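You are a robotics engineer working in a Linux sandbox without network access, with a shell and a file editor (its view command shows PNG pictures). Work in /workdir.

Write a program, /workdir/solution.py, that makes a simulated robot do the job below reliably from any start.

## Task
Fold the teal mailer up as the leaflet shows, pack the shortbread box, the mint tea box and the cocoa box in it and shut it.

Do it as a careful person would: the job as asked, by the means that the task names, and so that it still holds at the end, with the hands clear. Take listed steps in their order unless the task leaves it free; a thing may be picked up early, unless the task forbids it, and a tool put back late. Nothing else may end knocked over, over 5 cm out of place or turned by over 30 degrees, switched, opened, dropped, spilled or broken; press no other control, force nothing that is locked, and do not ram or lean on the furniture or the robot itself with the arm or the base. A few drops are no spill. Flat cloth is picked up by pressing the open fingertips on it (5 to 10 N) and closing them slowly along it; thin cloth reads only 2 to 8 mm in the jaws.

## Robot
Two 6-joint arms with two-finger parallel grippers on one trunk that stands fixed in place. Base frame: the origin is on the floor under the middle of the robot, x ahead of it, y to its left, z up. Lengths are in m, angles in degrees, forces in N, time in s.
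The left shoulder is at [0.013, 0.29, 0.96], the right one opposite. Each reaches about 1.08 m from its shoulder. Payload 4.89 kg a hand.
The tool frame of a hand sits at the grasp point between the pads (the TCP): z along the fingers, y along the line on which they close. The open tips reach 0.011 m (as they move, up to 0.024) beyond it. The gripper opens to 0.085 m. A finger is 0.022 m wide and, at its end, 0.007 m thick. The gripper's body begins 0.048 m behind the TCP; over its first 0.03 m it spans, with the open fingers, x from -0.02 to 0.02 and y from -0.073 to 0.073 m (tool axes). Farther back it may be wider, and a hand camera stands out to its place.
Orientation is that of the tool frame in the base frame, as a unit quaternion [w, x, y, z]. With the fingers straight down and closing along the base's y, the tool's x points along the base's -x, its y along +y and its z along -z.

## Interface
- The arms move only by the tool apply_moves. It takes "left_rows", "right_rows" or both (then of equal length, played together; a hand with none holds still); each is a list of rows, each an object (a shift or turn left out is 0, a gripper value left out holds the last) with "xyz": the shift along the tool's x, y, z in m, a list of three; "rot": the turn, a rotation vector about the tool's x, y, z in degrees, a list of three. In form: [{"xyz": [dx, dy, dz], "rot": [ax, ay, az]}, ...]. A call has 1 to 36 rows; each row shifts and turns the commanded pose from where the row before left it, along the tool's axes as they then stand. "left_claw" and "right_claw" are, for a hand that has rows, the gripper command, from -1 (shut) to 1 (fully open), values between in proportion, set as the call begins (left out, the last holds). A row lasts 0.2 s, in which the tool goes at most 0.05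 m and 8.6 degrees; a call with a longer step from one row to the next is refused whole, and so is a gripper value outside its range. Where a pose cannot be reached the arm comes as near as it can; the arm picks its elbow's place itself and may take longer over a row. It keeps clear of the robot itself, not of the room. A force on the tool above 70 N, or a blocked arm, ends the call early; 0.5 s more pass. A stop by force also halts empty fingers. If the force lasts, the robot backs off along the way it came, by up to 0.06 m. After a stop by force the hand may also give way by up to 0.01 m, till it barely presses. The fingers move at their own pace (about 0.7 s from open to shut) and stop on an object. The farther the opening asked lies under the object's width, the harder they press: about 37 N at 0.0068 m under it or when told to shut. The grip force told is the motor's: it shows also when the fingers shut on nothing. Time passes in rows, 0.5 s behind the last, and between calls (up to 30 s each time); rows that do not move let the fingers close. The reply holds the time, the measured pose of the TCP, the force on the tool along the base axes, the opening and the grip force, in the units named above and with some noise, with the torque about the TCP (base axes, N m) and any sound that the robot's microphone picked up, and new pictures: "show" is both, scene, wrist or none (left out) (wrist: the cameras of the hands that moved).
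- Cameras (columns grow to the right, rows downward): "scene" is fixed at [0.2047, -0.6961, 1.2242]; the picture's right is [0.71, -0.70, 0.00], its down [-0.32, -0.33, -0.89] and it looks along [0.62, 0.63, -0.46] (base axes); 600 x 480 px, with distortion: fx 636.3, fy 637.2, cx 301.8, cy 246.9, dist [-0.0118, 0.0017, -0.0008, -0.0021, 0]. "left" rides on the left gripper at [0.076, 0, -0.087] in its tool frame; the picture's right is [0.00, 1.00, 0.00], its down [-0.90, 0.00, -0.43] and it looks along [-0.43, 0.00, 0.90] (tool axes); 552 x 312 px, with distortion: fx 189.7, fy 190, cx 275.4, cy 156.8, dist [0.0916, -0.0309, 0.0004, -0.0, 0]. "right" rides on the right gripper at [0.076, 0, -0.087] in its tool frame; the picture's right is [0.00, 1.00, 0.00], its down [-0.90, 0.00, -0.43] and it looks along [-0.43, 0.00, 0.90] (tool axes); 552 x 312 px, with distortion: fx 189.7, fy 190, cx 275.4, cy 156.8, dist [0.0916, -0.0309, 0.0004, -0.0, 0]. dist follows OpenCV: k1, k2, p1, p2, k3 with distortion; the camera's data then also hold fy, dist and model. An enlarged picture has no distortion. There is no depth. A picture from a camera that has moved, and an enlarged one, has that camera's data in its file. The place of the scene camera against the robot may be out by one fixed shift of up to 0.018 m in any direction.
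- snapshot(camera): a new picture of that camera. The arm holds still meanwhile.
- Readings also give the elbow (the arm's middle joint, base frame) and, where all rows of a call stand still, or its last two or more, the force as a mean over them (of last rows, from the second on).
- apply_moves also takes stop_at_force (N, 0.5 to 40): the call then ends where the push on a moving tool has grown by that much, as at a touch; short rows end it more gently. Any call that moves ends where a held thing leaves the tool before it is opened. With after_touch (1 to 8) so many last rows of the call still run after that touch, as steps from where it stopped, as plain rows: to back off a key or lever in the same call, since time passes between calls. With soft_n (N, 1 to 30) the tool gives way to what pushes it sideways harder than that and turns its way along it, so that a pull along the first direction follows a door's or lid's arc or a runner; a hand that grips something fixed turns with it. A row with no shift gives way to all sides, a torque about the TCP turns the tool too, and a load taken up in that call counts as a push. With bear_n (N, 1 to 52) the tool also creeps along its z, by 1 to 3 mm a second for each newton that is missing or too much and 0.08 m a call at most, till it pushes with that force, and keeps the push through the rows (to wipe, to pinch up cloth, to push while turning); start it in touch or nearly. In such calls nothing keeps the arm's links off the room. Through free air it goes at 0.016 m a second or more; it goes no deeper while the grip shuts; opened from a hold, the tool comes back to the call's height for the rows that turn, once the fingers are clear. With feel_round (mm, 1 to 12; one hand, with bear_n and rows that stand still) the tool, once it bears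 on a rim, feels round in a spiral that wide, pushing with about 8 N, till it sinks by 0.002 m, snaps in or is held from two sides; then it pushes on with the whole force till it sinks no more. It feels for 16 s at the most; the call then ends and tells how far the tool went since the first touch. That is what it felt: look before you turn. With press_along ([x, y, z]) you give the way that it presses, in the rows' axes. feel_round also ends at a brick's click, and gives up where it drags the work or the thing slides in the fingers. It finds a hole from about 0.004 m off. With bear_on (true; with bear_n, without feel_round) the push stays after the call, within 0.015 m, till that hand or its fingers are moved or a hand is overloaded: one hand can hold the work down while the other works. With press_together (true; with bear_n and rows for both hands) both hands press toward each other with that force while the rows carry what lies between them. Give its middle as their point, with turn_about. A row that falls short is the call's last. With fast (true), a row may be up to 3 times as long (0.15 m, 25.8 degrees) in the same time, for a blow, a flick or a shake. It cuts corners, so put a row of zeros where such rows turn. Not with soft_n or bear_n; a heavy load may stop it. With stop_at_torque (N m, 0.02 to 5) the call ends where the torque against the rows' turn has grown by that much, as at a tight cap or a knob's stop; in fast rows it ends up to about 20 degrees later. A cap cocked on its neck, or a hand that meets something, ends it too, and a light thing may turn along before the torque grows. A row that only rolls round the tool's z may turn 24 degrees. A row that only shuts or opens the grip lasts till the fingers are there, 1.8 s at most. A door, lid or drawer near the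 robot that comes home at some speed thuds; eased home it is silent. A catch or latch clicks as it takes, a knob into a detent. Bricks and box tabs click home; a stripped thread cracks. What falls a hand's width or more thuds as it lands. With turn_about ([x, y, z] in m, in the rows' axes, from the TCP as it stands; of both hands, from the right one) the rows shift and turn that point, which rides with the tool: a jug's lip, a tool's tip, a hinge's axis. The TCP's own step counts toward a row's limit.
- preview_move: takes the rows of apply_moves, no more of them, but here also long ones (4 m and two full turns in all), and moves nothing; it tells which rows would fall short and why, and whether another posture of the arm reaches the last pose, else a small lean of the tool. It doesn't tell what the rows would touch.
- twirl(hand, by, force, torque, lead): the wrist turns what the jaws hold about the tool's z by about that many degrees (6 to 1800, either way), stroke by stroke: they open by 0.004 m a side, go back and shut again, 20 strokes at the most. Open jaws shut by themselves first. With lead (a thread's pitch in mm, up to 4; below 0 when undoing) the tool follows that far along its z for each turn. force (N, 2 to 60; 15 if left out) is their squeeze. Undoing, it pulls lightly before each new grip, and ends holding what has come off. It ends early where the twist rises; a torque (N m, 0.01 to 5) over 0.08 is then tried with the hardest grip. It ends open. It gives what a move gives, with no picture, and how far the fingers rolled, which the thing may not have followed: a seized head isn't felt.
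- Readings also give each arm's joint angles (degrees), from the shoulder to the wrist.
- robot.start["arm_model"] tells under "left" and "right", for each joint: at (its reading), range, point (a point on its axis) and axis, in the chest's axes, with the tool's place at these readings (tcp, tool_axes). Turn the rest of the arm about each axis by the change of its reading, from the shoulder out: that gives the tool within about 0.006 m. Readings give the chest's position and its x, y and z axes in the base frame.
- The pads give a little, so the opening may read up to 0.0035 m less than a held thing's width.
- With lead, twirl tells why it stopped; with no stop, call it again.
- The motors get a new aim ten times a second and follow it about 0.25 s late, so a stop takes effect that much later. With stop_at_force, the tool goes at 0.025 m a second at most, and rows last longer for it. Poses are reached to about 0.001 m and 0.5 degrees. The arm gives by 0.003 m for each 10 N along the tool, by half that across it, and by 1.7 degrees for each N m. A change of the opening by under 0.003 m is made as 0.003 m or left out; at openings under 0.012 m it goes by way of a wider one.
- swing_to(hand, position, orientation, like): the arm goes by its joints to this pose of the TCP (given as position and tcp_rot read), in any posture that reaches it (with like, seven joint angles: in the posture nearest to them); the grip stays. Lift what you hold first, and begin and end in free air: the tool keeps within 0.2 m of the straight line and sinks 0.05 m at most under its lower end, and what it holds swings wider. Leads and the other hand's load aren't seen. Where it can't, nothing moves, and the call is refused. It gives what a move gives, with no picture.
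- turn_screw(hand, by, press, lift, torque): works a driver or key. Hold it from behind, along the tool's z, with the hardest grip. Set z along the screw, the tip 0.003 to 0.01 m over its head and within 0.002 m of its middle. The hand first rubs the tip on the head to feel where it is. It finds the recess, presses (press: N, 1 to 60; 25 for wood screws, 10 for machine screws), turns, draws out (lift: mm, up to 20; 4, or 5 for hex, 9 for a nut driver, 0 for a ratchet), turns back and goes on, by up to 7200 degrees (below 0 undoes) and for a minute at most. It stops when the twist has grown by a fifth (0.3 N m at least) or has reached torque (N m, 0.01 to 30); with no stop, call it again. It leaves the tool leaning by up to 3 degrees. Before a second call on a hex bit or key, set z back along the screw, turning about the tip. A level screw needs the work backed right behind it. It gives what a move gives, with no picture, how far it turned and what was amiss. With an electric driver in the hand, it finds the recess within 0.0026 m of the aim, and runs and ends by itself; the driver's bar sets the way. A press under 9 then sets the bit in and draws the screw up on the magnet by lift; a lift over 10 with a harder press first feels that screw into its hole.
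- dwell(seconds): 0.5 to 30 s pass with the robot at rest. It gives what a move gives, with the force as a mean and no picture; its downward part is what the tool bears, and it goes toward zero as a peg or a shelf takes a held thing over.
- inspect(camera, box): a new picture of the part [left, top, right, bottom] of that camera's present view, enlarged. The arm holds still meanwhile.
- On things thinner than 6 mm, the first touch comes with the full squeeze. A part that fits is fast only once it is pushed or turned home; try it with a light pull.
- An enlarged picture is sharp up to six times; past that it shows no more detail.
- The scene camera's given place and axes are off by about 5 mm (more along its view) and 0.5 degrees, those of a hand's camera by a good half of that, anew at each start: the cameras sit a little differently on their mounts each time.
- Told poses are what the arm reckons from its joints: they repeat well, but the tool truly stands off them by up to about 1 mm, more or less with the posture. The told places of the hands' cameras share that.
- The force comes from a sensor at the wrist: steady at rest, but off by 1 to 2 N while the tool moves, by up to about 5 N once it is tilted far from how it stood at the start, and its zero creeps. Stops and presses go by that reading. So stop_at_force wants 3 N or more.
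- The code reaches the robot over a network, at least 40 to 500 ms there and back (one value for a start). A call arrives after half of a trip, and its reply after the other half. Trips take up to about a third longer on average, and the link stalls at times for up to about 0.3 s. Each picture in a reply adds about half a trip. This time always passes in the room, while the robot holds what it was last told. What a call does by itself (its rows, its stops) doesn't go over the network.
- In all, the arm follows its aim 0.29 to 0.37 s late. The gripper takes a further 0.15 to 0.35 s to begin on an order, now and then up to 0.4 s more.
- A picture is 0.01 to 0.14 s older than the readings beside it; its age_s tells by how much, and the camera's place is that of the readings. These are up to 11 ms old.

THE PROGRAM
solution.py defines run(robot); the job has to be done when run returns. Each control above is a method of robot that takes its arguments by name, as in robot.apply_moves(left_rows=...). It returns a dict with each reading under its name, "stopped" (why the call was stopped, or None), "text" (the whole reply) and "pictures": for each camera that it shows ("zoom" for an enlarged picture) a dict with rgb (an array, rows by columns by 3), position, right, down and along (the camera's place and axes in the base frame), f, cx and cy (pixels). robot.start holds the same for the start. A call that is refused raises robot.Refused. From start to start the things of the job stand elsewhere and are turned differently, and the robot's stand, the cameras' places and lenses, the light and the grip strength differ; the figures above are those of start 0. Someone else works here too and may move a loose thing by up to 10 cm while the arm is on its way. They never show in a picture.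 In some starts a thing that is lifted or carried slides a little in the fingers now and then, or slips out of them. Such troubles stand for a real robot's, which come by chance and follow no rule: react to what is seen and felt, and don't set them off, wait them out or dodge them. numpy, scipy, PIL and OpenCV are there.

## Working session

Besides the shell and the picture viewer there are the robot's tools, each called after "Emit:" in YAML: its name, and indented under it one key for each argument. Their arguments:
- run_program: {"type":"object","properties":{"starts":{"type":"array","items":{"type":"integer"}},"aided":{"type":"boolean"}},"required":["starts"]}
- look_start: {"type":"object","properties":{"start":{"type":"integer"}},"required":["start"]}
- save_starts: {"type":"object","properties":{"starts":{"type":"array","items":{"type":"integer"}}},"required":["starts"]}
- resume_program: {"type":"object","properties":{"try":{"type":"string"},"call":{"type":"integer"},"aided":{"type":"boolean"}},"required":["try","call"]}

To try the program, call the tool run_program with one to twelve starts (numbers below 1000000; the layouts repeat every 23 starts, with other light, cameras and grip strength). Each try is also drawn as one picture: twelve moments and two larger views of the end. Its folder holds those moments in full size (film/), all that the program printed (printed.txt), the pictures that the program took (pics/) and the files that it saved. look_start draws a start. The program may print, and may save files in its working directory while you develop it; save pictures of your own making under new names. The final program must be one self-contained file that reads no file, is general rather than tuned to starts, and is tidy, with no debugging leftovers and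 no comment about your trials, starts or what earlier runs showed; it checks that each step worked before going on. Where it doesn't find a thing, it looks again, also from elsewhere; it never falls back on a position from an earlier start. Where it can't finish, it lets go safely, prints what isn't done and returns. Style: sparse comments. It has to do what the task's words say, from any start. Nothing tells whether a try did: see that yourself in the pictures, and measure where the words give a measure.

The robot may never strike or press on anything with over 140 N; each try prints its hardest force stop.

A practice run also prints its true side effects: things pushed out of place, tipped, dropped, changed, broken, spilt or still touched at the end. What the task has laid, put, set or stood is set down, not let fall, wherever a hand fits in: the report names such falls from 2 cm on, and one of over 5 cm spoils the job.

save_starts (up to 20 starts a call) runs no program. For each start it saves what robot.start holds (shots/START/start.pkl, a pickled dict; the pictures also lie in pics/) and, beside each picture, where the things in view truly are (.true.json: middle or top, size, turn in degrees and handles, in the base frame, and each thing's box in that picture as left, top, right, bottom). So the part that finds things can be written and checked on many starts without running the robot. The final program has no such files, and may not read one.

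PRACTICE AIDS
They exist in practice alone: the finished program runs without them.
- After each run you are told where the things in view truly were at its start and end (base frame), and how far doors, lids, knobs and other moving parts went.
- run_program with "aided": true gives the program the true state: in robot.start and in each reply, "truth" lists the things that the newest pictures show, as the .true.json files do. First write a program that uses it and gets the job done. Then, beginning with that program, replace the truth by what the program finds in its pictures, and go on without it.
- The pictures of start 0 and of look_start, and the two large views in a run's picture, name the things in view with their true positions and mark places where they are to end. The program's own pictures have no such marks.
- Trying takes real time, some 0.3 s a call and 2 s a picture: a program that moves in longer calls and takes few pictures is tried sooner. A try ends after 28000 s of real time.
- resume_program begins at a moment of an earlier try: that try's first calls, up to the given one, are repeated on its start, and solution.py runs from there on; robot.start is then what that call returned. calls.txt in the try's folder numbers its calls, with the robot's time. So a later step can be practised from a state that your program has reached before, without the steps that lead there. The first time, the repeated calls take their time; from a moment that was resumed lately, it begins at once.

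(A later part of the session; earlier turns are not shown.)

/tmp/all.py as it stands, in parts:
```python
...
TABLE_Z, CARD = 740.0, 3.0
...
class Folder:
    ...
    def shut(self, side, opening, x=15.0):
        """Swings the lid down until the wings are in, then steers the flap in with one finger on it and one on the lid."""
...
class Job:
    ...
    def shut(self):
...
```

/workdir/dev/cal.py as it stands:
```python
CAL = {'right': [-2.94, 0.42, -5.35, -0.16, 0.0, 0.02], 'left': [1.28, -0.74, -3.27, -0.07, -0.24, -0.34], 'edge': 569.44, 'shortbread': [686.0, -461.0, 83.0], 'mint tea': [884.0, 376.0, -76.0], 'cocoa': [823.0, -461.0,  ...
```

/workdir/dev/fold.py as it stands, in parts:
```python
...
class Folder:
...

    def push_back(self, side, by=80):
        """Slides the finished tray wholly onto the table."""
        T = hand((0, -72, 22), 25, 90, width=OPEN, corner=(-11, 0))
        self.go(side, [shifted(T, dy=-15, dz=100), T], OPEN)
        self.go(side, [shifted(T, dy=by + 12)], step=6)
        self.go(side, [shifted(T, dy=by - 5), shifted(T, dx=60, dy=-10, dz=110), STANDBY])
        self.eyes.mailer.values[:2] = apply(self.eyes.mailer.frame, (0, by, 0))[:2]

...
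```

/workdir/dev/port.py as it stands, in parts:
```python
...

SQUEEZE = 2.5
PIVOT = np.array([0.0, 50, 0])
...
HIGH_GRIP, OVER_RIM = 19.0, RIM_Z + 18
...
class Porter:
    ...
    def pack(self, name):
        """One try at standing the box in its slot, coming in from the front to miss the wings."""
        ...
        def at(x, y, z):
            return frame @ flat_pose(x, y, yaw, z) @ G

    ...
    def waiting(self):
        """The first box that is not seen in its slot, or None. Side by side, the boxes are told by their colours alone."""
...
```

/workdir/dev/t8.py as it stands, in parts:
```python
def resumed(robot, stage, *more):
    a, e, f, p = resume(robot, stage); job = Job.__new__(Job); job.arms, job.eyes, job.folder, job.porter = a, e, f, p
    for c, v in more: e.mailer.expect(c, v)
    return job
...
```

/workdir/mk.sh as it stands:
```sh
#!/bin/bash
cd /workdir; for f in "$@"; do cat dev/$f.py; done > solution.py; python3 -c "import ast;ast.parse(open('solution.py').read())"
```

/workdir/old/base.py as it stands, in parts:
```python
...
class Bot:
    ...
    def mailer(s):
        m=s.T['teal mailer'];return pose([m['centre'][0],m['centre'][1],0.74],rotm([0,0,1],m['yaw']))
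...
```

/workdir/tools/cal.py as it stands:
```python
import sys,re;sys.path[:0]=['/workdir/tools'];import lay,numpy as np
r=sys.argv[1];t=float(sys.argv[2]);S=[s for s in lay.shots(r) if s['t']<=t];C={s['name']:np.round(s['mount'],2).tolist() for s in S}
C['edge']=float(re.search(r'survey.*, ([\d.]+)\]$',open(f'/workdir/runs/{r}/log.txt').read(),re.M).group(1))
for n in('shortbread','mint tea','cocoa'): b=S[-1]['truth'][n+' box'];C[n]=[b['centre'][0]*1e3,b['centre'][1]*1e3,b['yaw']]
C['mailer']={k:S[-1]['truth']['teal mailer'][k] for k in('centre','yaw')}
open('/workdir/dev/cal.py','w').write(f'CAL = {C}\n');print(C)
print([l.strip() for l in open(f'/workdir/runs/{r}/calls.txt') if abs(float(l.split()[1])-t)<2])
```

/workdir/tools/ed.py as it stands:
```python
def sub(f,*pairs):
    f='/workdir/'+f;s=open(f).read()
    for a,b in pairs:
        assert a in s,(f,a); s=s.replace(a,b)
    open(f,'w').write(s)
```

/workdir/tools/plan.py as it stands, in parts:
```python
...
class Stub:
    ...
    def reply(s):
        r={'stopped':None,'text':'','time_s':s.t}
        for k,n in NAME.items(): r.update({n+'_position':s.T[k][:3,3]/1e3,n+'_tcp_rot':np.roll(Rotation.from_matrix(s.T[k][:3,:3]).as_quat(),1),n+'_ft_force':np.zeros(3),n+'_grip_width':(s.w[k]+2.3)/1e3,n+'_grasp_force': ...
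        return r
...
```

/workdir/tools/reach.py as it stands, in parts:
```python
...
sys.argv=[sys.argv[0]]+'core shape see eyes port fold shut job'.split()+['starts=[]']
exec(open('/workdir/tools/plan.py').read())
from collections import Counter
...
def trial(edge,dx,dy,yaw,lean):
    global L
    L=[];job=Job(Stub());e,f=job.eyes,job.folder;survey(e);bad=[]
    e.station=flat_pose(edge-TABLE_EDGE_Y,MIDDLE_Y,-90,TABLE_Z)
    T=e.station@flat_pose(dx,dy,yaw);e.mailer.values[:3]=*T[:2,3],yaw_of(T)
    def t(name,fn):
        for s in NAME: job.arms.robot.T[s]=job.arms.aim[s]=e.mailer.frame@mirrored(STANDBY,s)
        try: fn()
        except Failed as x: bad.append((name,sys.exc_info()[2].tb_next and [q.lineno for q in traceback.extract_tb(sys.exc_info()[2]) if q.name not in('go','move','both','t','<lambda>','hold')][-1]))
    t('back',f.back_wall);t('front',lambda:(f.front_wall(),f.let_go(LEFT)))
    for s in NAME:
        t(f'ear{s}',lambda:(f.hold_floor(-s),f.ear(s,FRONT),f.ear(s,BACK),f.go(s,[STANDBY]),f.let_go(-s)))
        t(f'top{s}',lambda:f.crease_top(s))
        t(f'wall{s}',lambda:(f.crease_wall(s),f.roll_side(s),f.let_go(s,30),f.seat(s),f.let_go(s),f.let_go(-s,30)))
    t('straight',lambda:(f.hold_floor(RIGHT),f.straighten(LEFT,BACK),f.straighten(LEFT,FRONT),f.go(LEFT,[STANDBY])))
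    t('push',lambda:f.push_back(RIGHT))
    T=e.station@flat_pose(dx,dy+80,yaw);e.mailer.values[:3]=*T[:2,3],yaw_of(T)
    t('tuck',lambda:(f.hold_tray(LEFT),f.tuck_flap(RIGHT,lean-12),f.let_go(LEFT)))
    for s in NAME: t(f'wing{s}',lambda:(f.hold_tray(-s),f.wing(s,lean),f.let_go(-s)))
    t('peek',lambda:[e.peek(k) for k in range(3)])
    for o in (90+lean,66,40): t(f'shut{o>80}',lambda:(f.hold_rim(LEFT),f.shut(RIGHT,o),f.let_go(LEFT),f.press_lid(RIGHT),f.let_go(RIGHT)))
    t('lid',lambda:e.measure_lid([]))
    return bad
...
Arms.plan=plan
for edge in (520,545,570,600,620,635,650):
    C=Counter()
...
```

Emit:
run_program:
  starts: [0,2]
  aided: true

```text
start 0: the program ran to its end; ended at 89 s after 51 calls; force stops 0; side effects: none; picture: runs/060_start0/film.png
truly, at the start (base frame, m): teal mailer middle [0.752, -0.072, 0.741], turned -58.0 degrees; shortbread box middle [0.738, -0.439, 0.755], turned -154.0 degrees; teal mailer inside top [0.755, -0.07, 0.743], turned -58.0 degrees; mint tea box middle [0.925, 0.242, 0.758], turned 56.0 degrees; cocoa box middle [0.814, -0.339, 0.757], turned -134.0 degrees; teal mailer left inner wall middle [0.652, 0.088, 0.741], turned to 0.0 degrees (shut 90.0, open 0.0); teal mailer left wall top middle [0.669, 0.06, 0.741], turned to 0.0 degrees (shut 90.0, open 0.0); teal mailer left front ear middle [0.616, -0.02, 0.741], turned to -0.0 degrees (shut 90.0, open 0.0); teal mailer left outer wall middle [0.686, 0.033, 0.741], turned to -0.0 degrees (shut 90.0, open 0.0); teal mailer left back ear middle [0.764, 0.073, 0.741], turned to 0.0 degrees (shut 90.0, open 0.0); teal mailer right front ear middle [0.739, -0.216, 0.741], turned to -0.0 degrees (shut 90.0, open 0.0); teal mailer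 front wall middle [0.677, -0.119, 0.741], turned to 0.0 degrees (shut 90.0, open 0.0); teal mailer left lid wing middle [0.846, 0.11, 0.741], turned to 0.0 degrees (shut 90.0, open 0.0); teal mailer back wall middle [0.827, -0.025, 0.741], turned to -0.0 degrees (shut 90.0, open 0.0); teal mailer right outer wall middle [0.817, -0.176, 0.741], turned to -0.0 degrees (shut 90.0, open 0.0); teal mailer right wall top middle [0.834, -0.204, 0.741], turned to 0.0 degrees (shut 90.0, open 0.0)
truly, at the end (base frame, m): teal mailer middle [0.752, -0.072, 0.741], turned -58.0 degrees; shortbread box middle [0.715, -0.367, 0.755], turned -153.0 degrees; teal mailer inside top [0.755, -0.07, 0.743], turned -58.0 degrees; mint tea box middle [0.924, 0.243, 0.758], turned 56.0 degrees; cocoa box middle [0.814, -0.339, 0.757], turned -134.0 degrees; teal mailer right inner wall middle [0.851, -0.231, 0.741], turned to 0.0 degrees (shut 90.0, open 0.0); teal mailer right wall top middle [0.834, -0.204, 0.741], turned to 0.0 degrees (shut 90.0, open 0.0); teal mailer right front ear middle [0.739, -0.216, 0.741], turned to -0.0 degrees (shut 90.0, open 0.0); teal mailer left lid wing middle [0.846, 0.11, 0.741], turned to 0.0 degrees (shut 90.0, open 0.0); teal mailer right outer wall middle [0.817, -0.176, 0.741], turned to -0.0 degrees (shut 90.0, open 0.0); teal mailer tuck flap middle [0.971, 0.066, 0.741], turned to -0.0 degrees (shut 90.0, open 0.0); teal mailer lid middle [0.9, 0.021, 0.741], turned to -0.0 degrees (shut 90.0, open 0.0); teal mailer right back ear middle [0.887, -0.124, 0.741], turned to 0.0 degrees (shut 90.0, open 0.0); teal mailer left back ear middle [0.764, 0.073, 0.741], turned to 0.0 degrees (shut 90.0, open 0.0); teal mailer front wall middle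 [0.677, -0.119, 0.741], turned to 0.0 degrees (shut 90.0, open 0.0); teal mailer back wall middle [0.827, -0.025, 0.741], turned to -0.0 degrees (shut 90.0, open 0.0)
truly, parts that move: teal mailer left inner wall turns from 90 (shut) to 0 (open) degrees: 0 at the start, 0 to 0 on the way, 0 at the end; teal mailer left wall top turns from 90 (shut) to 0 (open) degrees: 0 at the start, 0 to 0 on the way, 0 at the end; teal mailer left front ear turns from 90 (shut) to 0 (open) degrees: -0 at the start, -0 to -0 on the way, -0 at the end; teal mailer left outer wall turns from 90 (shut) to 0 (open) degrees: -0 at the start, -0 to -0 on the way, -0 at the end; teal mailer left back ear turns from 90 (shut) to 0 (open) degrees: 0 at the start, 0 to 0 on the way, 0 at the end; teal mailer right front ear turns from 90 (shut) to 0 (open) degrees: -0 at the start, -0 to -0 on the way, -0 at the end; teal mailer front wall turns from 90 (shut) to 0 (open) degrees: 0 at the start, 0 to 0 on the way, 0 at the end; teal mailer left lid wing turns from 90 (shut) to 0 (open) degrees: 0 at the start, 0 to 0 on the way, 0 at the end
shortbread 5 44.4 17.2 [-0.1 -0.6 -0.7]
mint tea 5 44.0 16.5 [-0.1 -0.1 -1.3]
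cocoa 5 41.2 17.3 [-0.2 -0.3 -0.3]

start 2: the program ran to its end; ended at 74 s after 39 calls; force stops 0; side effects: none; picture: runs/060_start2/film.png
truly, at the start (base frame, m): teal mailer middle [0.763, -0.119, 0.741], turned -63.0 degrees; shortbread box middle [0.813, -0.49, 0.755], turned -58.0 degrees; teal mailer inside top [0.766, -0.117, 0.743], turned -63.0 degrees; mint tea box middle [0.931, 0.173, 0.758], turned 128.0 degrees; cocoa box middle [0.816, -0.381, 0.757], turned 5.0 degrees; teal mailer left inner wall middle [0.676, 0.048, 0.741], turned to 0.0 degrees (shut 90.0, open 0.0); teal mailer left wall top middle [0.691, 0.02, 0.741], turned to 0.0 degrees (shut 90.0, open 0.0); teal mailer left outer wall middle [0.706, -0.01, 0.741], turned to -0.0 degrees (shut 90.0, open 0.0); teal mailer left front ear middle [0.632, -0.056, 0.741], turned to -0.0 degrees (shut 90.0, open 0.0); teal mailer left back ear middle [0.787, 0.024, 0.741], turned to 0.0 degrees (shut 90.0, open 0.0); teal mailer front wall middle [0.684, -0.159, 0.741], turned to 0.0 degrees (shut 90.0, open 0.0); teal mailer left lid wing middle [0.872, 0.054, 0.741], turned to 0.0 degrees (shut 90.0, open 0.0); teal mailer back wall middle [0.842, -0.078, 0.741], turned to -0.0 degrees (shut 90.0, open 0.0); teal mailer right front ear middle [0.739, -0.262, 0.741], turned to -0.0 degrees (shut 90.0, open 0.0); teal mailer lid middle [0.919, -0.038, 0.741], turned to -0.0 degrees (shut 90.0, open 0.0); teal mailer right outer wall middle [0.819, -0.228, 0.741], turned to -0.0 degrees (shut 90.0, open 0.0)
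truly, at the end (base frame, m): teal mailer middle [0.763, -0.119, 0.741], turned -63.0 degrees; shortbread box middle [0.811, -0.491, 0.755], turned -59.0 degrees; teal mailer inside top [0.766, -0.117, 0.743], turned -63.0 degrees; mint tea box middle [0.931, 0.173, 0.758], turned 128.0 degrees; cocoa box middle [0.816, -0.381, 0.757], turned 4.0 degrees; teal mailer right inner wall middle [0.849, -0.286, 0.741], turned to 0.0 degrees (shut 90.0, open 0.0); teal mailer right wall top middle [0.835, -0.257, 0.741], turned to 0.0 degrees (shut 90.0, open 0.0); teal mailer left lid wing middle [0.872, 0.054, 0.741], turned to 0.0 degrees (shut 90.0, open 0.0); teal mailer right front ear middle [0.739, -0.262, 0.741], turned to -0.0 degrees (shut 90.0, open 0.0); teal mailer right outer wall middle [0.819, -0.228, 0.741], turned to -0.0 degrees (shut 90.0, open 0.0); teal mailer tuck flap middle [0.993, 0.0, 0.741], turned to -0.0 degrees (shut 90.0, open 0.0); teal mailer left back ear middle [0.787, 0.024, 0.741], turned to 0.0 degrees (shut 90.0, open 0.0); teal mailer lid middle [0.919, -0.038, 0.741], turned to -0.0 degrees (shut 90.0, open 0.0); teal mailer right back ear middle [0.894, -0.182, 0.741], turned to 0.0 degrees (shut 90.0, open 0.0); teal mailer front wall middle [0.684, -0.159, 0.741], turned to 0.0 degrees (shut 90.0, open 0.0); teal mailer back wall middle [0.842, -0.078, 0.741], turned to -0.0 degrees (shut 90.0, open 0.0)
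truly, parts that move: teal mailer left inner wall turns from 90 (shut) to 0 (open) degrees: 0 at the start, 0 to 0 on the way, 0 at the end; teal mailer left wall top turns from 90 (shut) to 0 (open) degrees: 0 at the start, 0 to 0 on the way, 0 at the end; teal mailer left outer wall turns from 90 (shut) to 0 (open) degrees: -0 at the start, -0 to -0 on the way, -0 at the end; teal mailer left front ear turns from 90 (shut) to 0 (open) degrees: -0 at the start, -0 to -0 on the way, -0 at the end; teal mailer left back ear turns from 90 (shut) to 0 (open) degrees: 0 at the start, 0 to 0 on the way, 0 at the end; teal mailer front wall turns from 90 (shut) to 0 (open) degrees: 0 at the start, 0 to 0 on the way, 0 at the end; teal mailer left lid wing turns from 90 (shut) to 0 (open) degrees: 0 at the start, 0 to 0 on the way, 0 at the end; teal mailer back wall turns from 90 (shut) to 0 (open) degrees: -0 at the start, -0 to -0 on the way, -0 at the end
shortbread 8 43.9 19.3 [ 0.7 -0.7 -1.5]
mint tea 8 43.9 19.2 [-0.5 -0.7 -0.2]
cocoa 8 41.2 20.0 [ 0.8 -1.1 -1.2]
```

```bash
cd /workdir && python3 - <<'EOF'
import sys;sys.path[:0]=['/workdir/tools']
from ed import sub
sub('dev/port.py',("SQUEEZE = 2.5","SQUEEZE = 3.5"))
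sub('dev/fold.py',('''    def push_back(self, side, by=80):
        """Slides the finished tray wholly onto the table."""
''','''    def push_back(self, side):
        """Slides the finished tray wholly onto the table, but keeps its lid within easy reach."""
        by = np.clip(718 - self.eyes.mailer.values[0], 35, 80)
'''))
EOF
sed -i 's/T=e.station@flat_pose(dx,dy+80,yaw);e.mailer.values\[:3\]=\*T\[:2,3\],yaw_of(T)/e.mailer.values[0]+=dy\/2/; s/(s.w\[k\]+2.3)/(s.w[k]+2.3)/' tools/reach.py
sed -i "s/for edge in (520,545,570,600,620,635,650)/for edge in (570,600,620,635,650)/" tools/reach.py
python3 tools/reach.py 2>&1 | sed "s/('wall-\?1', [0-9]*): 16,\?//g"
cp dev/t9.py old/t9_wing.py; cat > dev/t9.py <<'EOF'
def test(robot):
    job = resumed(robot, 8, ('lid', -26), ('back', 91)); e = job.eyes
    e.boxes['shortbread'].level = CARD
    name = job.porter.waiting()
    while name: job.porter.pack(name); name = job.porter.waiting()
    job.shut()
EOF
python3 tools/cal.py 059_start33 848.6; ./mk.sh core shape see eyes port fold shut job dbg cal t8 t9
```

```text
570 { }
600 { }
620 {  ('back', 1049): 2}
635 {  ('back', 1049): 6}
650 {  ('back', 1049): 8, ('shutTrue', 1282): 2, ('shutFalse', 1282): 2}
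{'right': [1.43, 0.5, 3.28, -0.28, 0.08, 0.12], 'left': [-1.07, -1.28, 1.97, -0.03, -0.03, -0.19], 'edge': 569.81, 'shortbread': [696.0, -89.0, -1.0], 'mint tea': [663.0, 341.0, 0.0], 'cocoa': [823.0, -461.0, 82.0], 'mailer': {'centre': [0.692, -0.041, 0.741], 'yaw': -90.0}}
['326 848.5 s apply_moves', '327 848.9 s snapshot']
```

Emit:
resume_program:
  try: "059_start33"
  call: 326
  aided: true

```text
start 33: the program ran to its end; ended at 1030 s after 73 calls; force stops 0; side effects: none; picture: runs/061_start33/film.png
truly, at the start (base frame, m): teal mailer middle [0.749, -0.035, 0.741], turned -104.0 degrees; shortbread box middle [0.964, -0.442, 0.755], turned -15.0 degrees; teal mailer inside top [0.753, -0.036, 0.743], turned -104.0 degrees; mint tea box middle [0.855, 0.222, 0.758], turned 72.0 degrees; cocoa box middle [0.815, -0.327, 0.757], turned 82.0 degrees; teal mailer left front ear middle [0.693, 0.099, 0.741], turned to -0.0 degrees (shut 90.0, open 0.0); teal mailer front wall middle [0.663, -0.013, 0.741], turned to 0.0 degrees (shut 90.0, open 0.0); teal mailer left wall top middle [0.787, 0.117, 0.741], turned to 0.0 degrees (shut 90.0, open 0.0); teal mailer left inner wall middle [0.795, 0.148, 0.741], turned to 0.0 degrees (shut 90.0, open 0.0); teal mailer left outer wall middle [0.779, 0.085, 0.741], turned to -0.0 degrees (shut 90.0, open 0.0)
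truly, at the end (base frame, m): teal mailer middle [0.693, -0.039, 0.741], turned -90.0 degrees; teal mailer right wall top middle [0.692, -0.129, 0.8], turned to 94.7 degrees (shut 90.0, open 0.0); teal mailer left wall top middle [0.693, 0.051, 0.8], turned to 93.8 degrees (shut 90.0, open 0.0); teal mailer right outer wall middle [0.692, -0.133, 0.771], turned to 89.6 degrees (shut 90.0, open 0.0); teal mailer left outer wall middle [0.693, 0.054, 0.771], turned to 89.6 degrees (shut 90.0, open 0.0); teal mailer right lid wing middle [0.692, -0.119, 0.777], turned to 95.0 degrees (shut 90.0, open 0.0); teal mailer left inner wall middle [0.693, 0.047, 0.771], turned to 86.1 degrees (shut 90.0, open 0.0); teal mailer lid middle [0.693, -0.039, 0.799], turned to 90.4 degrees (shut 90.0, open 0.0); teal mailer tuck flap middle [0.636, -0.039, 0.771], turned to 89.2 degrees (shut 90.0, open 0.0); teal mailer front wall middle [0.633, -0.039, 0.771], turned to 89.3 degrees (shut 90.0, open 0.0); teal mailer back wall middle [0.751, -0.04, 0.771], turned to 91.1 degrees (shut 90.0, open 0.0)
truly, parts that move: teal mailer left front ear turns from 90 (shut) to 0 (open) degrees: -0 at the start, -75.1 to 168.3 on the way, 89.5 at the end; teal mailer front wall turns from 90 (shut) to 0 (open) degrees: 0 at the start, -0.9 to 160 on the way, 89.3 at the end; teal mailer left wall top turns from 90 (shut) to 0 (open) degrees: 0 at the start, 0 to 116.3 on the way, 93.8 at the end; teal mailer left inner wall turns from 90 (shut) to 0 (open) degrees: 0 at the start, 0 to 109.1 on the way, 86.1 at the end; teal mailer left outer wall turns from 90 (shut) to 0 (open) degrees: -0 at the start, -0 to 90.6 on the way, 89.6 at the end; teal mailer right inner wall turns from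 90 (shut) to 0 (open) degrees: 0 at the start, 0 to 107.4 on the way, 85.4 at the end; teal mailer right wall top turns from 90 (shut) to 0 (open) degrees: 0 at the start, 0 to 115.7 on the way, 94.7 at the end; teal mailer right front ear turns from 90 (shut) to 0 (open) degrees: -0 at the start, -73.3 to 168.6 on the way, 89.5 at the end
```

```bash
cd /workdir && cat $(find runs/061_start33 -name log.txt) | cut -c1-200
```

```text
 852.2 locate      [695.4, -41.0, -90.5] err [3.4, -0.0, -0.5] bw=91 l=-26/-22 fw=88/90 rbe=90 rfe=90/90 lbe=90 lfe=90/90 row=88/90 low=90/90 rwt=91/95 lwt=90/94 riw=90/85 liw=90/86 tf=55/54 rlw=94/95
 852.2 shown       s [48, 4, 18] y-1 t0 [0.64, 0.0, 0.0]
 862.3 fits        shortbread 0.97 [50.6, 4.43, 3.0] -0.49
 864.6 mint tea    [663.63, 342.28, 0.22] h 36.0 q 0.94 err [0.6, 1.3, 0.2]
 873.1 gripped     44.8 7.7 0.67 0.26
 879.6 carried     44.8 7.5 [-0.7, 1.3, -0.9] None
 879.6 slip        [0.0, 0.0, 0.0] 0.98
 887.9 set down    0.6 44.8 7.7
 897.5 slid out    44.3 [-0.7, 0.7, 1.0]
 907.6 locate      [695.4, -39.3, -90.6] err [3.4, -0.3, -0.6] 0.91
 907.6 shown       s [48, 4, 18] y-1 t0 m [-48, 4, 21] y-1 t0 [0.63, 0.59, 0.0]
 917.4 fits        shortbread 0.97 [50.64, 4.29, 3.0] -0.79
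 917.4 fits        mint tea 0.91 [-48.52, 2.96, 3.0] -0.06
 920.3 cocoa       [823.18, -461.87, 82.01] h 34.0 q 1.0 err [0.2, -0.9, 0.0]
 927.6 gripped     59.7 7.8 0.63 -0.04
 935.5 carried     59.7 7.5 [-0.4, -0.1, -0.7] None
 935.5 slip        [0.0, 0.0, 0.0] 0.95
 943.8 set down    0.21 59.7 7.5
 955.4 locate      [695.1, -39.3, -90.6] err [3.1, -0.3, -0.6] 0.9
 955.4 shown       s [48, 4, 18] y-1 t0 m [-48, 4, 21] y-1 t0 c [1, -5, 20] y-1 t0 [0.65, 0.59, 0.57]
 971.5 . lid 42      L [-0. -4. 24.] 21 R [-1.  1.  1.] 64
 976.8 . lid off     L [ 0. -4. 25.] 21 R [-1.  1.  1.] 64
 983.1 . wedged      L [-0. -4. 24.] 21 R [ 0. -3.  2.] 65
 985.4 . entered     L [-0. -4. 24.] 21 R [ 1. -3.  7.] 66
 989.3 . down        L [ 0. -3. 24.] 21 R [-2. -0.  4.] 64
 995.9 . released    L [-0. -4. 24.] 21 R [-0.  0. -0.] 64
1007.1 . pressed     L [-2. -0. -1.] 20 R [-1.  1.  2.] 0
1012.1 . pressed     L [-1. -0. -1.] 20 R [-0. -0.  1.] 0
1018.7 locate      [695.4, -39.7, -90.6] err [2.4, -0.7, -0.6] l=92/90 tf=88/89 0.94
1023.7 locate      [694.3, -38.4, -90.5] err [1.3, 0.6, -0.5] bw=92/91 lwt=94/94 0.87
DONE
```

View /workdir/runs/061_start33/film.png

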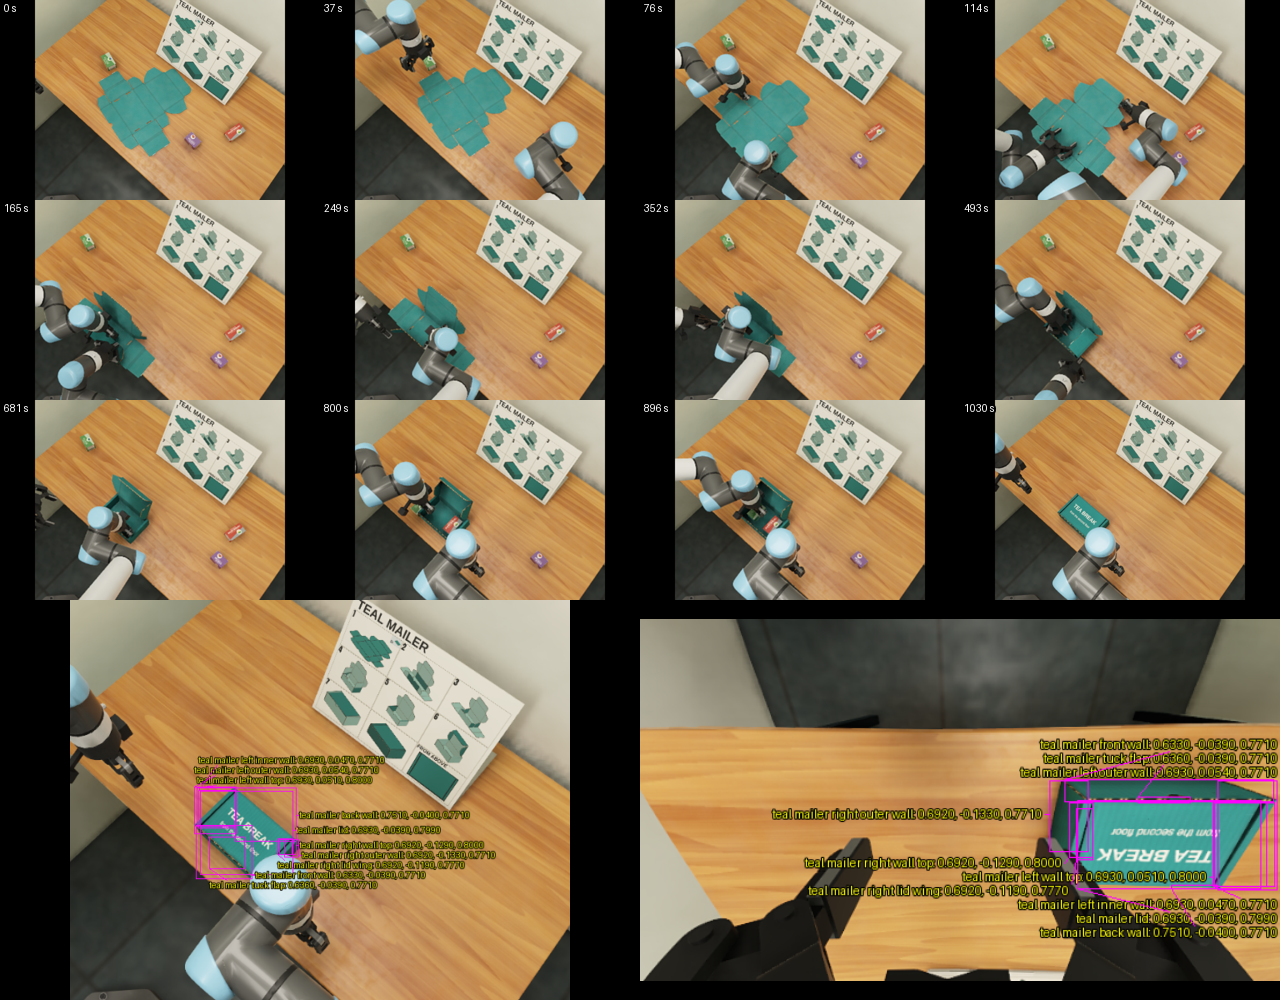

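```bash
cd /workdir && cat dev/drop.py; grep -l 'held thing' runs/04[5-9]*/log.txt runs/05*/log.txt; grep -h 'carried.*held thing' runs/0[3-5]*/log.txt | cut -c1-140; grep -H ' slip  ' runs/0[3-5]*/log.txt | grep -v '\[-\?0.[05], 0.0, -\?[01].[05]\]' | cut -c1-100; sed -n '/def carry/,/def free_spots/p;/def pack/,$p' dev/port.py; grep -h 'l=-' runs/059*/log.txt | grep -o ' l=-[0-9/-]*' | tr '\n' ' '
```

```text
DROP = {'name': None, 'done': set()}
_pack, _move = Porter.pack, Arms.move
def pack_drop(self, name):
    rng = np.random.default_rng([int(abs(self.arms.robot.start['right_position'][0]) * 1e5), len(name), SEED])
    DROP.update(name=None if name in DROP['done'] else name, porter=self, where=rng.uniform(-70, 130)); DROP['done'].add(name); _pack(self, name)
def move_drop(self, paths, widths=None, step=45.0, rest=0, **o):
    name = DROP['name']
    if name and len(paths) == 1:
        side = next(iter(paths)); m = DROP['porter'].eyes.mailer
        if self.holds(side) and self.width(side) > 30:
            track = self.plan(paths, step, 0)[side]
            for k, T in enumerate(track[1:], 1):
                x, y, z = m.local(T[:3, 3]); w = DROP['where']; z -= tip_reach(self.width(side)) + (19 if name == 'cocoa' else 9)
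                if abs(x) < 140 and (w > 0 and abs(x) + abs(y) - (8 if name == 'cocoa' else 24) < w + 10 and z > 70 or w <= 0 and abs(x) < 30 and z < 80 + w):
                    _move(self, {side: track[1:k + 1]}, None, step); w = self.width(side); DROP['name'] = None
                    _move(self, {side: [self.aim[side]]}, {side: w + 6}, rest=3); log('DROPPED', name, round(x), round(y), round(z))
                    self.stop = 'held thing'; return True
    return _move(self, paths, widths, step, rest, **o)
Porter.pack, Arms.move, SEED = pack_drop, move_drop, 0
runs/045_start6/log.txt
runs/050_start31/log.txt
runs/059_start33/log.txt
 659.0 carried     42.1 0.0 [0.3, -0.1, 0.0] stopped in row 7 (right hand): the held thing left the tool; the commanded pose is now the meas
 750.9 carried     57.2 0.0 [0.3, -0.7, -0.5] stopped in row 6 (right hand): the held thing left the tool; the commanded pose is now the mea
 718.0 carried     42.0 0.1 [0.0, -0.4, -0.5] stopped in row 15 (left hand): the held thing left the tool; the commanded pose is now the mea
 736.9 carried     57.1 0.0 [-0.1, 0.1, 0.2] stopped in row 8 (right hand): the held thing left the tool; the commanded pose is now the meas
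 797.5 carried     42.4 0.1 [-0.4, 1.4, -0.8] stopped in row 26 (left hand): the held thing left the tool; the commanded pose is now the mea
runs/041_start12/log.txt: 724.2 slip        [0.0, 0.0, 3.5] 0.96
runs/045_start2/log.txt: 765.2 slip        [4.0, 0.0, 14.0] 0.72
runs/050_start41/log.txt: 755.0 slip        [0.0, 0.0, 4.0] 0.91
runs/050_start41/log.txt: 807.0 slip        [0.0, 0.0, 18.5] 0.92
runs/059_start28/log.txt: 779.5 slip        [0.5, 0.0, 4.0] 0.93
def packing_grip(box):
    """The short box goes in last, between the others, so it is held by its ends with the knuckles above the rim."""
    axis, height = (0, HIGH_GRIP) if box.colour == 'cocoa' else (1, 9)
    return dict(axes=[axis], tilts=[0], depth=box.size[2] - height)


class Porter:
    def __init__(self, arms, eyes):
        self.arms, self.eyes = arms, eyes
        self.gripped, self.felt, self.unseen = None, dict.fromkeys(NAME, 0.3), set()

    def clearance(self, T, width, name):
        """How far the gripper stays from the table, the tray, the other boxes and the leaflet, which leans back."""
        points = apply(T, gripper_points(width))
        height = points[:, 2] - TABLE_Z
        inside = self.eyes.mailer.surrounds(*T[:2, 3])
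        gaps = [height + 8, self.eyes.room(points) + 0.3 * height - 10, np.full(len(points), self.eyes.mailer.clearance(points, inside))]
        for other in self.eyes.boxes.values():
            if other.colour != name:
                outside = np.abs(apply(np.linalg.inv(other.frame), points) - Z * other.size / 2) - other.size / 2
                gaps.append(outside.max(1))
        return np.min(gaps)

    def grasps(self, box, axes=(1, 0), tilts=(0, 12, 24, 36, -12, -24, -36, -48), depth=24.0, spare=22.0):
        """Reachable, clear grips as (pose in the box's frame, width, opening), best first. The jaws close along one of the axes."""
        found = []
        for axis in axes:
            width, opening = box.size[axis], min(box.size[axis] + spare, OPEN)
            for camera in (90 * (1 - axis), 90 * (1 - axis) + 180):
                for tilt in tilts:
                    G = hand((0, 0, box.size[2] - depth + 11 * abs(sin(tilt))), tilt, camera + 180, camera, width)
                    G[:2, 3] = 0
                    T, side = box.frame @ G, side_of(box)
                    path = [shifted(T, dx=12), shifted(T, dz=45), *between(self.eyes.station @ mirrored(STANDBY, side), withdrawn(T, 85))]
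                    clear = min(self.clearance(withdrawn(T, by), opening, box.colour) for by in (0, 25, 85))
                    if clear > 2 and self.arms.reaches(side, path):
                        found.append((abs(tilt) + 25 * (width > 50) + 40 * (width > 76) + T[0, 0] * 10 - 4 * min(clear, 12), G, width, opening))
        return [grasp[1:] for grasp in sorted(found, key=lambda grasp: grasp[0])]

    def pick(self, name, exact=False, **choice):
        """Looks at the box from just above, then grips it gently. Returns the hand, its pose in the box's frame and the width, or None."""
        for _ in range(6):
            box = self.eyes.boxes[name]
            side, options = side_of(box), self.grasps(box, **choice)
            if not options:
                return None
            G, width, opening = options[0]
            hover = withdrawn(box.frame @ G, 85)
            seen = find_box(name, self.eyes.look({side: self.way(side, hover)}), box.values[:2], box.level)
            if seen is None:
                self.eyes.find(name)
                continue
            seen.values[2] = box.values[2] + wrap(seen.values[2] - box.values[2], 180)
            self.eyes.boxes[name] = seen
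            self.eyes.note(name)
            if max(apart(seen.frame, box.frame)) > 8 or (seen.size != box.size).any():
                continue
            T = seen.frame @ G
            self.arms.go({side: [withdrawn(T, 45)]}, {side: opening}, rest=1)
            if not self.arms.move({side: [T]}, stop_at_force=8):
                self.arms.grip(side, width - SQUEEZE)
                self.gripped, held = self.eyes.glance(side), Box(name, seen.size, *seen.values, seen.level)
                quality = fit(held, [self.gripped], reaches=(6, 4, 2))
                self.eyes.note('gripped', self.arms.width(side), self.arms.read(side, 'grasp_force'), quality, (held.values - seen.values)[:2] @ T[:2, 0])
                if self.arms.holds(side) and (quality > 0.42 or not exact):
                    return side, G, width
            self.release(side, opening, 85)
        raise Failed(f'the {name} box could not be gripped')

    def way(self, side, T):
        """The straight way to a pose, or by way of the standby pose where the wrist cannot turn that way round."""
        return [T] if self.arms.reaches(side, between(self.arms.aim[side], T)) else [self.eyes.station @ mirrored(STANDBY, side), T]

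    def carry(self, side, name, T, then):
    def carry(self, side, name, T, then):
        """Carries the held box low over the table to T and on, first clear of the tray if need be. Returns whether it is still held."""
        """Carries the held box low over the table to T and on, first clear of the tray if need be. Returns whether it is still held."""
        start, way_out, mailer = self.arms.aim[side], [], self.eyes.mailer
        start, way_out, mailer = self.arms.aim[side], [], self.eyes.mailer
        x, y, _ = mailer.local(start[:3, 3])
        x, y, _ = mailer.local(start[:3, 3])
        if ('outer', RIGHT) in mailer.creases and abs(x) < 150 and y < 60:
        if ('outer', RIGHT) in mailer.creases and abs(x) < 150 and y < 60:
            up = OVER_RIM - self.eyes.boxes[name].level
            up = OVER_RIM - self.eyes.boxes[name].level
            way_out = [shifted(start, *mailer.frame[:3, :3] @ step) for step in ((0, 0, up), (0, -58 - y, up), (200 * side - x, -58 - y, up))]
            way_out = [shifted(start, *mailer.frame[:3, :3] @ step) for step in ((0, 0, up), (0, -58 - y, up), (200 * side - x, -58 - y, up))]
            start = shifted(way_out[-1], dz=-OVER_RIM)
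            start = shifted(way_out[-1], dz=-OVER_RIM)
        others = [box.values[:2] for box in self.eyes.boxes.values() if box.colour != name]
        others = [box.values[:2] for box in self.eyes.boxes.values() if box.colour != name]
        lift = 18 if cdist(np.linspace(start, T, 30)[:, :2, 3], others).min() > 105 else 44
        lift = 18 if cdist(np.linspace(start, T, 30)[:, :2, 3], others).min() > 105 else 44
        stopped = self.arms.move({side: [*way_out, shifted(start, dz=lift), shifted(T, dz=lift), *then]}, step=20)
        stopped = self.arms.move({side: [*way_out, shifted(start, dz=lift), shifted(T, dz=lift), *then]}, step=20)
        self.eyes.note('carried', self.arms.width(side), self.arms.read(side, 'grasp_force'), self.arms.force(side), self.arms.reply['stopped'])
        self.eyes.note('carried', self.arms.width(side), self.arms.read(side, 'grasp_force'), self.arms.force(side), self.arms.reply['stopped'])
        if not stopped and self.arms.holds(side):
        if not stopped and self.arms.holds(side):
            return True
            return True
        self.unseen.add(name)
        self.unseen.add(name)
        if self.arms.holds(side):
        if self.arms.holds(side):
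            self.arms.move({side: [shifted(self.arms.aim[side], dz=-OVER_RIM)]}, step=4, stop_at_force=4)
            self.arms.move({side: [shifted(self.arms.aim[side], dz=-OVER_RIM)]}, step=4, stop_at_force=4)
        self.release(side, self.arms.width(side) + 10)
        self.release(side, self.arms.width(side) + 10)
        return False
        return False


    def set_down(self, side, T):
    def set_down(self, side, T):
        """Lowers the held box until it stands. Returns how much too high that was."""
        """Lowers the held box until it stands. Returns how much too high that was."""
        self.arms.move({side: [shifted(T, dz=-4)]}, step=2, stop_at_force=4)
        self.arms.move({side: [shifted(T, dz=-4)]}, step=2, stop_at_force=4)
        self.eyes.note('set down', self.arms.aim[side][2, 3] - T[2, 3], self.arms.width(side), self.arms.read(side, 'grasp_force'))
        self.eyes.note('set down', self.arms.aim[side][2, 3] - T[2, 3], self.arms.width(side), self.arms.read(side, 'grasp_force'))
        return self.arms.aim[side][2, 3] - T[2, 3]
        return self.arms.aim[side][2, 3] - T[2, 3]


    def release(self, side, width, by=70):
    def release(self, side, width, by=70):
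        self.arms.grip(side, min(width, OPEN))
        self.arms.grip(side, min(width, OPEN))
        self.arms.go({side: [withdrawn(self.arms.aim[side], by)]})
        self.arms.go({side: [withdrawn(self.arms.aim[side], by)]})


    def free_spots(self, box, busy):
    def free_spots(self, box, busy):
        """The box moved to each place that is out of the way and within easy reach, nearest first."""
        side, others = side_of(box), [other.values[:2] for other in self.eyes.boxes.values() if other is not box]
        spots = apply(self.eyes.station, np.mgrid[380:541:20, 40:281:20, 0:1].reshape(3, -1).T * (side, 1, 1))[:, :2]
        spare = np.min([cdist(spots, busy).min(1) - 70, cdist(spots, others).min(1) - 125, self.eyes.room(spots) - 65], 0)
        cost = 0.3 * np.linalg.norm(spots - box.values[:2], axis=1) - 3 * np.minimum(spare, 10)
        return [Box(box.colour, box.size, *spots[i], box.values[2] + yaw) for i in np.argsort(cost) if spare[i] > -15 for yaw in (0, 45, -45)]

    def put_aside(self, name, busy):
        for _ in range(5):
            box = self.eyes.find(name) if name in self.unseen else self.eyes.boxes[name]
            self.unseen.discard(name)
            if cdist(box.footprint(), busy).min() > 20 and self.grasps(box, **packing_grip(box)):
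                return
            held = self.pick(name) or self.pick(name, depth=box.size[2] - HIGH_GRIP, spare=9)
            if held is None:
                raise Failed(f'the {name} box is out of reach')
            side, G, width = held
            box, start = self.eyes.boxes[name], self.arms.aim[side]
            for spot in self.free_spots(box, busy):
                T = spot.frame @ G
                if self.arms.reaches(side, [*between(shifted(start, dz=45), shifted(T, dz=45)), T, withdrawn(T, 85)]) \
                        and self.clearance(T, width + 22, name) > 8 and self.grasps(spot, **packing_grip(spot)):
                    break
            else:
                self.release(side, width + 22)
                raise Failed(f'there is no room to put the {name} box aside')
            if self.carry(side, name, T, [shifted(T, dz=14)]):
                self.set_down(side, T)
                spot.values[:2] = (self.arms.aim[side] @ np.linalg.inv(G))[:2, 3]
                self.eyes.boxes[name] = spot
                self.release(side, width + 22, 85)
        raise Failed(f'the {name} box could not be put aside')

    # ------------------------------------------------------------ the flat blank

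    def route(self):
        """Poses of the blank: clear of the leaflet first, then round, then out to the table's edge."""
        start, goal = (T @ pose(PIVOT) for T in (self.eyes.mailer.frame, self.eyes.station))
        stops = [start, goal]
        if apart(start, goal)[1] > 8:
            stops[1:1] = [pose(shifted(goal, dx=25)[:3, 3], T[:3, :3]) for T in stops]
        poses = [start]
        for A, B in zip(stops, stops[1:]):
            count = int(max(np.divide(apart(A, B), (12, 3)))) + 1
            poses += [blend(A, B, (k + 1) / count) for k in range(count)]
        return [T @ pose(-PIVOT) for T in poses]

    def clear_way(self):
        busy = np.vstack([apply(T, BLANK[::5] * 1.04) for T in self.route()] + [apply(self.eyes.station, WORK_AREA)])[:, :2]
        for name in sorted(BOXES, key=lambda name: self.eyes.boxes[name].values[0]):
            self.put_aside(name, busy)

    def cages(self, route):
        """Pairs of fingers in opposite nooks of the blank, each with the number of poses of the route that it can follow."""
        def finger(side, nook, half):
            x, y, end = NOOKS[nook]
            camera = 90 * round((-135 * side - yaw_of(route[0]) - np.clip(turned / 2, -50, 50)) / 90)
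            size = (7, 11) if camera % 180 else (11, 7)
            return lambda gap, z: hand((half * (x + gap + size[0]), y + end * (gap + size[1]), z), camera=camera)

        turned = wrap(yaw_of(route[-1]) - yaw_of(route[0]))
        for half, far, side in product(NAME, ('back', 'flap'), NAME):
            fingers = {side: finger(side, 'front', half), -side: finger(-side, far, -half)}
            count = 0
            for T in route:
                right, left = (T @ fingers[side](12, 0) for side in (RIGHT, LEFT))
                if not (self.arms.reaches(RIGHT, [right, shifted(right, dz=80)]) and self.arms.reaches(LEFT, [left, shifted(left, dz=80)]) and arm_gap(right, left) > 150
                        and left[1, 3] - right[1, 3] > 170 and self.eyes.room([right[:3, 3], left[:3, 3]]).min() > 25):
                    break
                count += 1
            yield count + 0.5 * (far == 'back') + 0.25 * (half * turned > 0), fingers

    def skim(self, side, path, felt):
        """Keeps a fingertip lightly on the table, but just above it while it has yet to come in over the edge."""
        inside = apply(np.linalg.inv(self.eyes.station), [T[:3, 3] for T in path])[:, 1] - TABLE_EDGE_Y
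        if inside[0] > 5:
            self.felt[side] = max(felt, -1)
        coming = [here < 15 and inside[k:].max() > max(here, -18) + 0.5 for k, here in enumerate(inside)]
        return [shifted(T, dz=self.felt[side] + (1.0 if high else -0.4)) for T, high in zip(path, coming)]

    def tip_heights(self):
        return {side: self.arms.measured(side)[2, 3] - tip_reach(SHUT) - TABLE_Z for side in NAME}

    def stroke(self, route, fingers):
        """Moves the caged blank along the route for as long as neither finger has climbed onto the card."""
        felt = self.tip_heights()
        paths = {side: self.skim(side, [T @ finger(1.3, 0) for T in route], felt[side]) for side, finger in fingers.items()}
        for first in range(0, len(route), 8):
            if max(self.tip_heights().values()) > 1.9:
                return
            stopped = self.arms.move({side: path[first:first + 8] for side, path in paths.items()}, stop_at_force=22)
            self.eyes.note('slid', self.tip_heights(), self.arms.force(RIGHT), self.arms.force(LEFT), self.arms.reply['stopped'])
            T = self.arms.aim[RIGHT] @ np.linalg.inv(fingers[RIGHT](1.3, 0))
            self.eyes.mailer.values[:3] = *T[:2, 3], yaw_of(T)
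            if stopped:
                return

    def slide_blank(self):
        """Two shut grippers cage the blank by its edges and slide it, square, over the table's edge."""
        for _ in range(15):
            off = np.linalg.inv(self.eyes.station) @ self.eyes.mailer.frame
            if abs(off[0, 3]) < 12 and abs(off[1, 3]) + 3 * abs(yaw_of(off)) < 5:
                return
            self.clear_way()
            route = self.route()
            count, fingers = max(self.cages(route), key=lambda cage: cage[0])
            if count < 2:
                raise Failed('the flat mailer cannot be reached with both hands')
            route = route[:int(count)]
            self.eyes.note('cage', count, len(self.route()))
            self.arms.go({side: self.way(side, route[0] @ f(9, 80))[-2:] for side, f in fingers.items()}, dict.fromkeys(NAME, SHUT))
            self.arms.go({side: [route[0] @ f(9, 15)] for side, f in fingers.items()})
            self.arms.move({side: [route[0] @ f(9, -2.5)] for side, f in fingers.items()}, step=3, rest=1, stop_at_force=16)
            self.eyes.note('felt', self.tip_heights(), self.arms.force(RIGHT), self.arms.force(LEFT))
            self.stroke(route, fingers)
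            self.arms.go({side: [self.eyes.mailer.frame @ f(5, z) for z in (4, 80)] for side, f in fingers.items()})
            self.eyes.locate()
        raise Failed("the flat mailer could not be brought to the table's edge")

    # ------------------------------------------------------------ packing

    def slide_out(self, side, width, by):
        """Takes the box again higher up, so that the knuckles clear the rim, and moves it toward the side wall."""
        self.arms.grip(side, width + 4)
        T = self.arms.aim[side].copy()
        T[2, 3] = TABLE_Z + CARD + HIGH_GRIP + tip_reach(width)
        self.arms.go({side: [T]}, step=5)
        self.arms.grip(side, width - SQUEEZE)
        out = shifted(T, *self.eyes.mailer.frame[:2, 0] * by)
        self.arms.move({side: [shifted(T, dz=2), shifted(out, dz=2)]}, step=4, stop_at_force=6)
        self.arms.go({side: [out]}, step=2)
        self.eyes.note('slid out', self.arms.width(side), self.arms.force(side))

    def pack(self, name):
        """One try at standing the box in its slot, coming in from the front to miss the wings."""
        self.put_aside(name, apply(self.eyes.mailer.frame, TRAY_AREA)[:, :2])
        held = self.pick(name, exact=True, **packing_grip(self.eyes.boxes[name]))
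        if held is None:
            return
        side, G, width = held
        box, frame, home = self.eyes.boxes[name], self.eyes.mailer.frame, self.arms.aim[side]
        slot, y = SLOTS[name]
        neighbours = self.eyes.mailer.local([other.frame[:3, 3] for other in self.eyes.boxes.values() if other is not box])
        x, front = (23 * np.sign(slot), -32) if slot else (neighbours[:, 0].mean(), -58)
        yaw = max((90, -90), key=lambda yaw: (turn(Z, yaw) @ G[:3, 0]) @ (-Y if slot else side * X))

        def at(x, y, z):
            return frame @ flat_pose(x, y, yaw, z) @ G

        door = [at(side * 150, front, OVER_RIM), at(x, front, OVER_RIM), at(x, y - 3, OVER_RIM)]
        if not self.carry(side, name, at(side * 190, -32, 0), door):
            return
        slip = slippage(box, home, self.gripped, self.eyes.glance(side))
        self.eyes.note('slip', slip, slippage.match)
        self.unseen.add(name)
        if slip is not None:
            G = G @ pose(-slip)
            if not self.arms.move({side: [at(x, y - 3, OVER_RIM), at(x, y, 45), at(x, y, CARD + 15)]}, step=4, stop_at_force=5):
                self.set_down(side, at(x, y, CARD))
                if slot:
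                    self.slide_out(side, width, slot - x)
                self.arms.grip(side, width + (3 if slot else 10))
                self.arms.go({side: [shifted(self.arms.aim[side], dz=25), at(x, y, 55), *door[::-1], frame @ mirrored(STANDBY, side)]}, step=20)
                box.values[:], box.level = (*apply(frame, (slot, y, 0))[:2], yaw_of(frame) + 90), CARD
                return
        self.eyes.note('blocked', self.arms.aim[side][2, 3] - at(x, y, CARD)[2, 3], self.arms.reply['stopped'])
        self.arms.move({side: [*door[::-1], at(side * 200, -32, OVER_RIM)]}, step=20)
        if self.arms.holds(side) and not self.arms.move({side: [shifted(home, dz=60), shifted(home, dz=28)]}, step=20):
            self.set_down(side, home)
        self.release(side, width + 22, 85)

    def waiting(self):
        """The first box that is not seen in its slot, or None. Side by side, the boxes are told by their colours alone."""
        views, frame = self.eyes.locate(), self.eyes.mailer.frame
        boxes = {name: Box(name, self.eyes.boxes[name].size, *apply(frame, (*slot, 0))[:2], yaw_of(frame) + 90, CARD) for name, slot in SLOTS.items()}
        present = [name for name, box in boxes.items() if shown(box, views) > 0.22]
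        self.eyes.note('shown', [round(float(shown(box, views)), 2) for box in boxes.values()])
        if len(present) == len(SLOTS):
            return None
        views = present and self.eyes.peek()
        for name, box in boxes.items():
            if name not in present or fit(box, views, reaches=(8, 5, 3, 2)) < 0.4:
                return name
            self.eyes.note('fits', name, fit(box, views, reaches=(2,)), self.eyes.mailer.local(box.frame[:3, 3]), box.values[2] - yaw_of(frame) - 90)
            if abs(self.eyes.mailer.local(box.frame[:3, 3])[0] - SLOTS[name][0]) > 6 or abs(box.values[2] - yaw_of(frame) - 90) > 8:
                return name
            self.eyes.boxes[name] = box
 l=-8/-10  l=-3/-4  l=-6/-8  l=-16  l=-19  l=-23  l=-8/-10  l=-2/-4  l=-6/-8  l=-20  l=-23  l=-9/-10  l=-2/-4  l=-5/-7  l=-21  l=-25  l=-7/-9  l=-2/-4  l=-6/-8  l=-20  l=-23  l=-7/-10  l=-2/-5  l=-5/-9  l=-19  l=-23  l=-28  l=-25  l=-8/-10  l=-3/-4  l=-6/-8  l=-17  l=-21  l=-24  l=-9/-9  l=-3/-4  l=-6/-7  l=-19  l=-22  l=-7/-10  l=-1/-3  l=-4/-7  l=-19  l=-23  l=-26  l=-6/-8  l=-1/-2  l=-3/-6  l=-19  l=-24  l=-9/-11  l=-4/-5  l=-7/-9  l=-19  l=-24 
```

```bash
cd /workdir && python3 - <<'EOF'
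import sys;sys.path[:0]=['/workdir/tools']
from ed import sub
sub('dev/port.py',("x, front = (23 * np.sign(slot), -32) if slot else (neighbours[:, 0].mean(), -58)","x, entry = (23 * np.sign(slot), (side * 48, -20)) if slot else (neighbours[:, 0].mean(), (0, -58))"),
("door = [at(side * 150, front, OVER_RIM), at(x, front, OVER_RIM), at(x, y - 3, OVER_RIM)]","door = [at(side * 150, entry[1], OVER_RIM), at(*entry, OVER_RIM), at(x, y - 3, OVER_RIM)]"))
EOF
sed -i "s/where=rng.uniform(-70, 130))/where=WHERE.get(name, 999))/; s/if abs(x) < 140 and (w > 0 .*$/if w < 999 and abs(x) <= w and z > 70:/; s/track = self.plan(paths, step, 0)\[side\]/track = self.plan(paths, min(step, 5), 0)[side]/; s/_move(self, {side: track\[1:k + 1\]}, None, step)/_move(self, {side: track[1:k + 1][::-4][::-1]}, None, step)/" dev/drop.py
echo "WHERE = {'mint tea': 72, 'cocoa': 40}" > dev/where.py;  ./mk.sh core shape see eyes port fold shut job dbg cal drop where t8 t9
```

```text
(no output)
```

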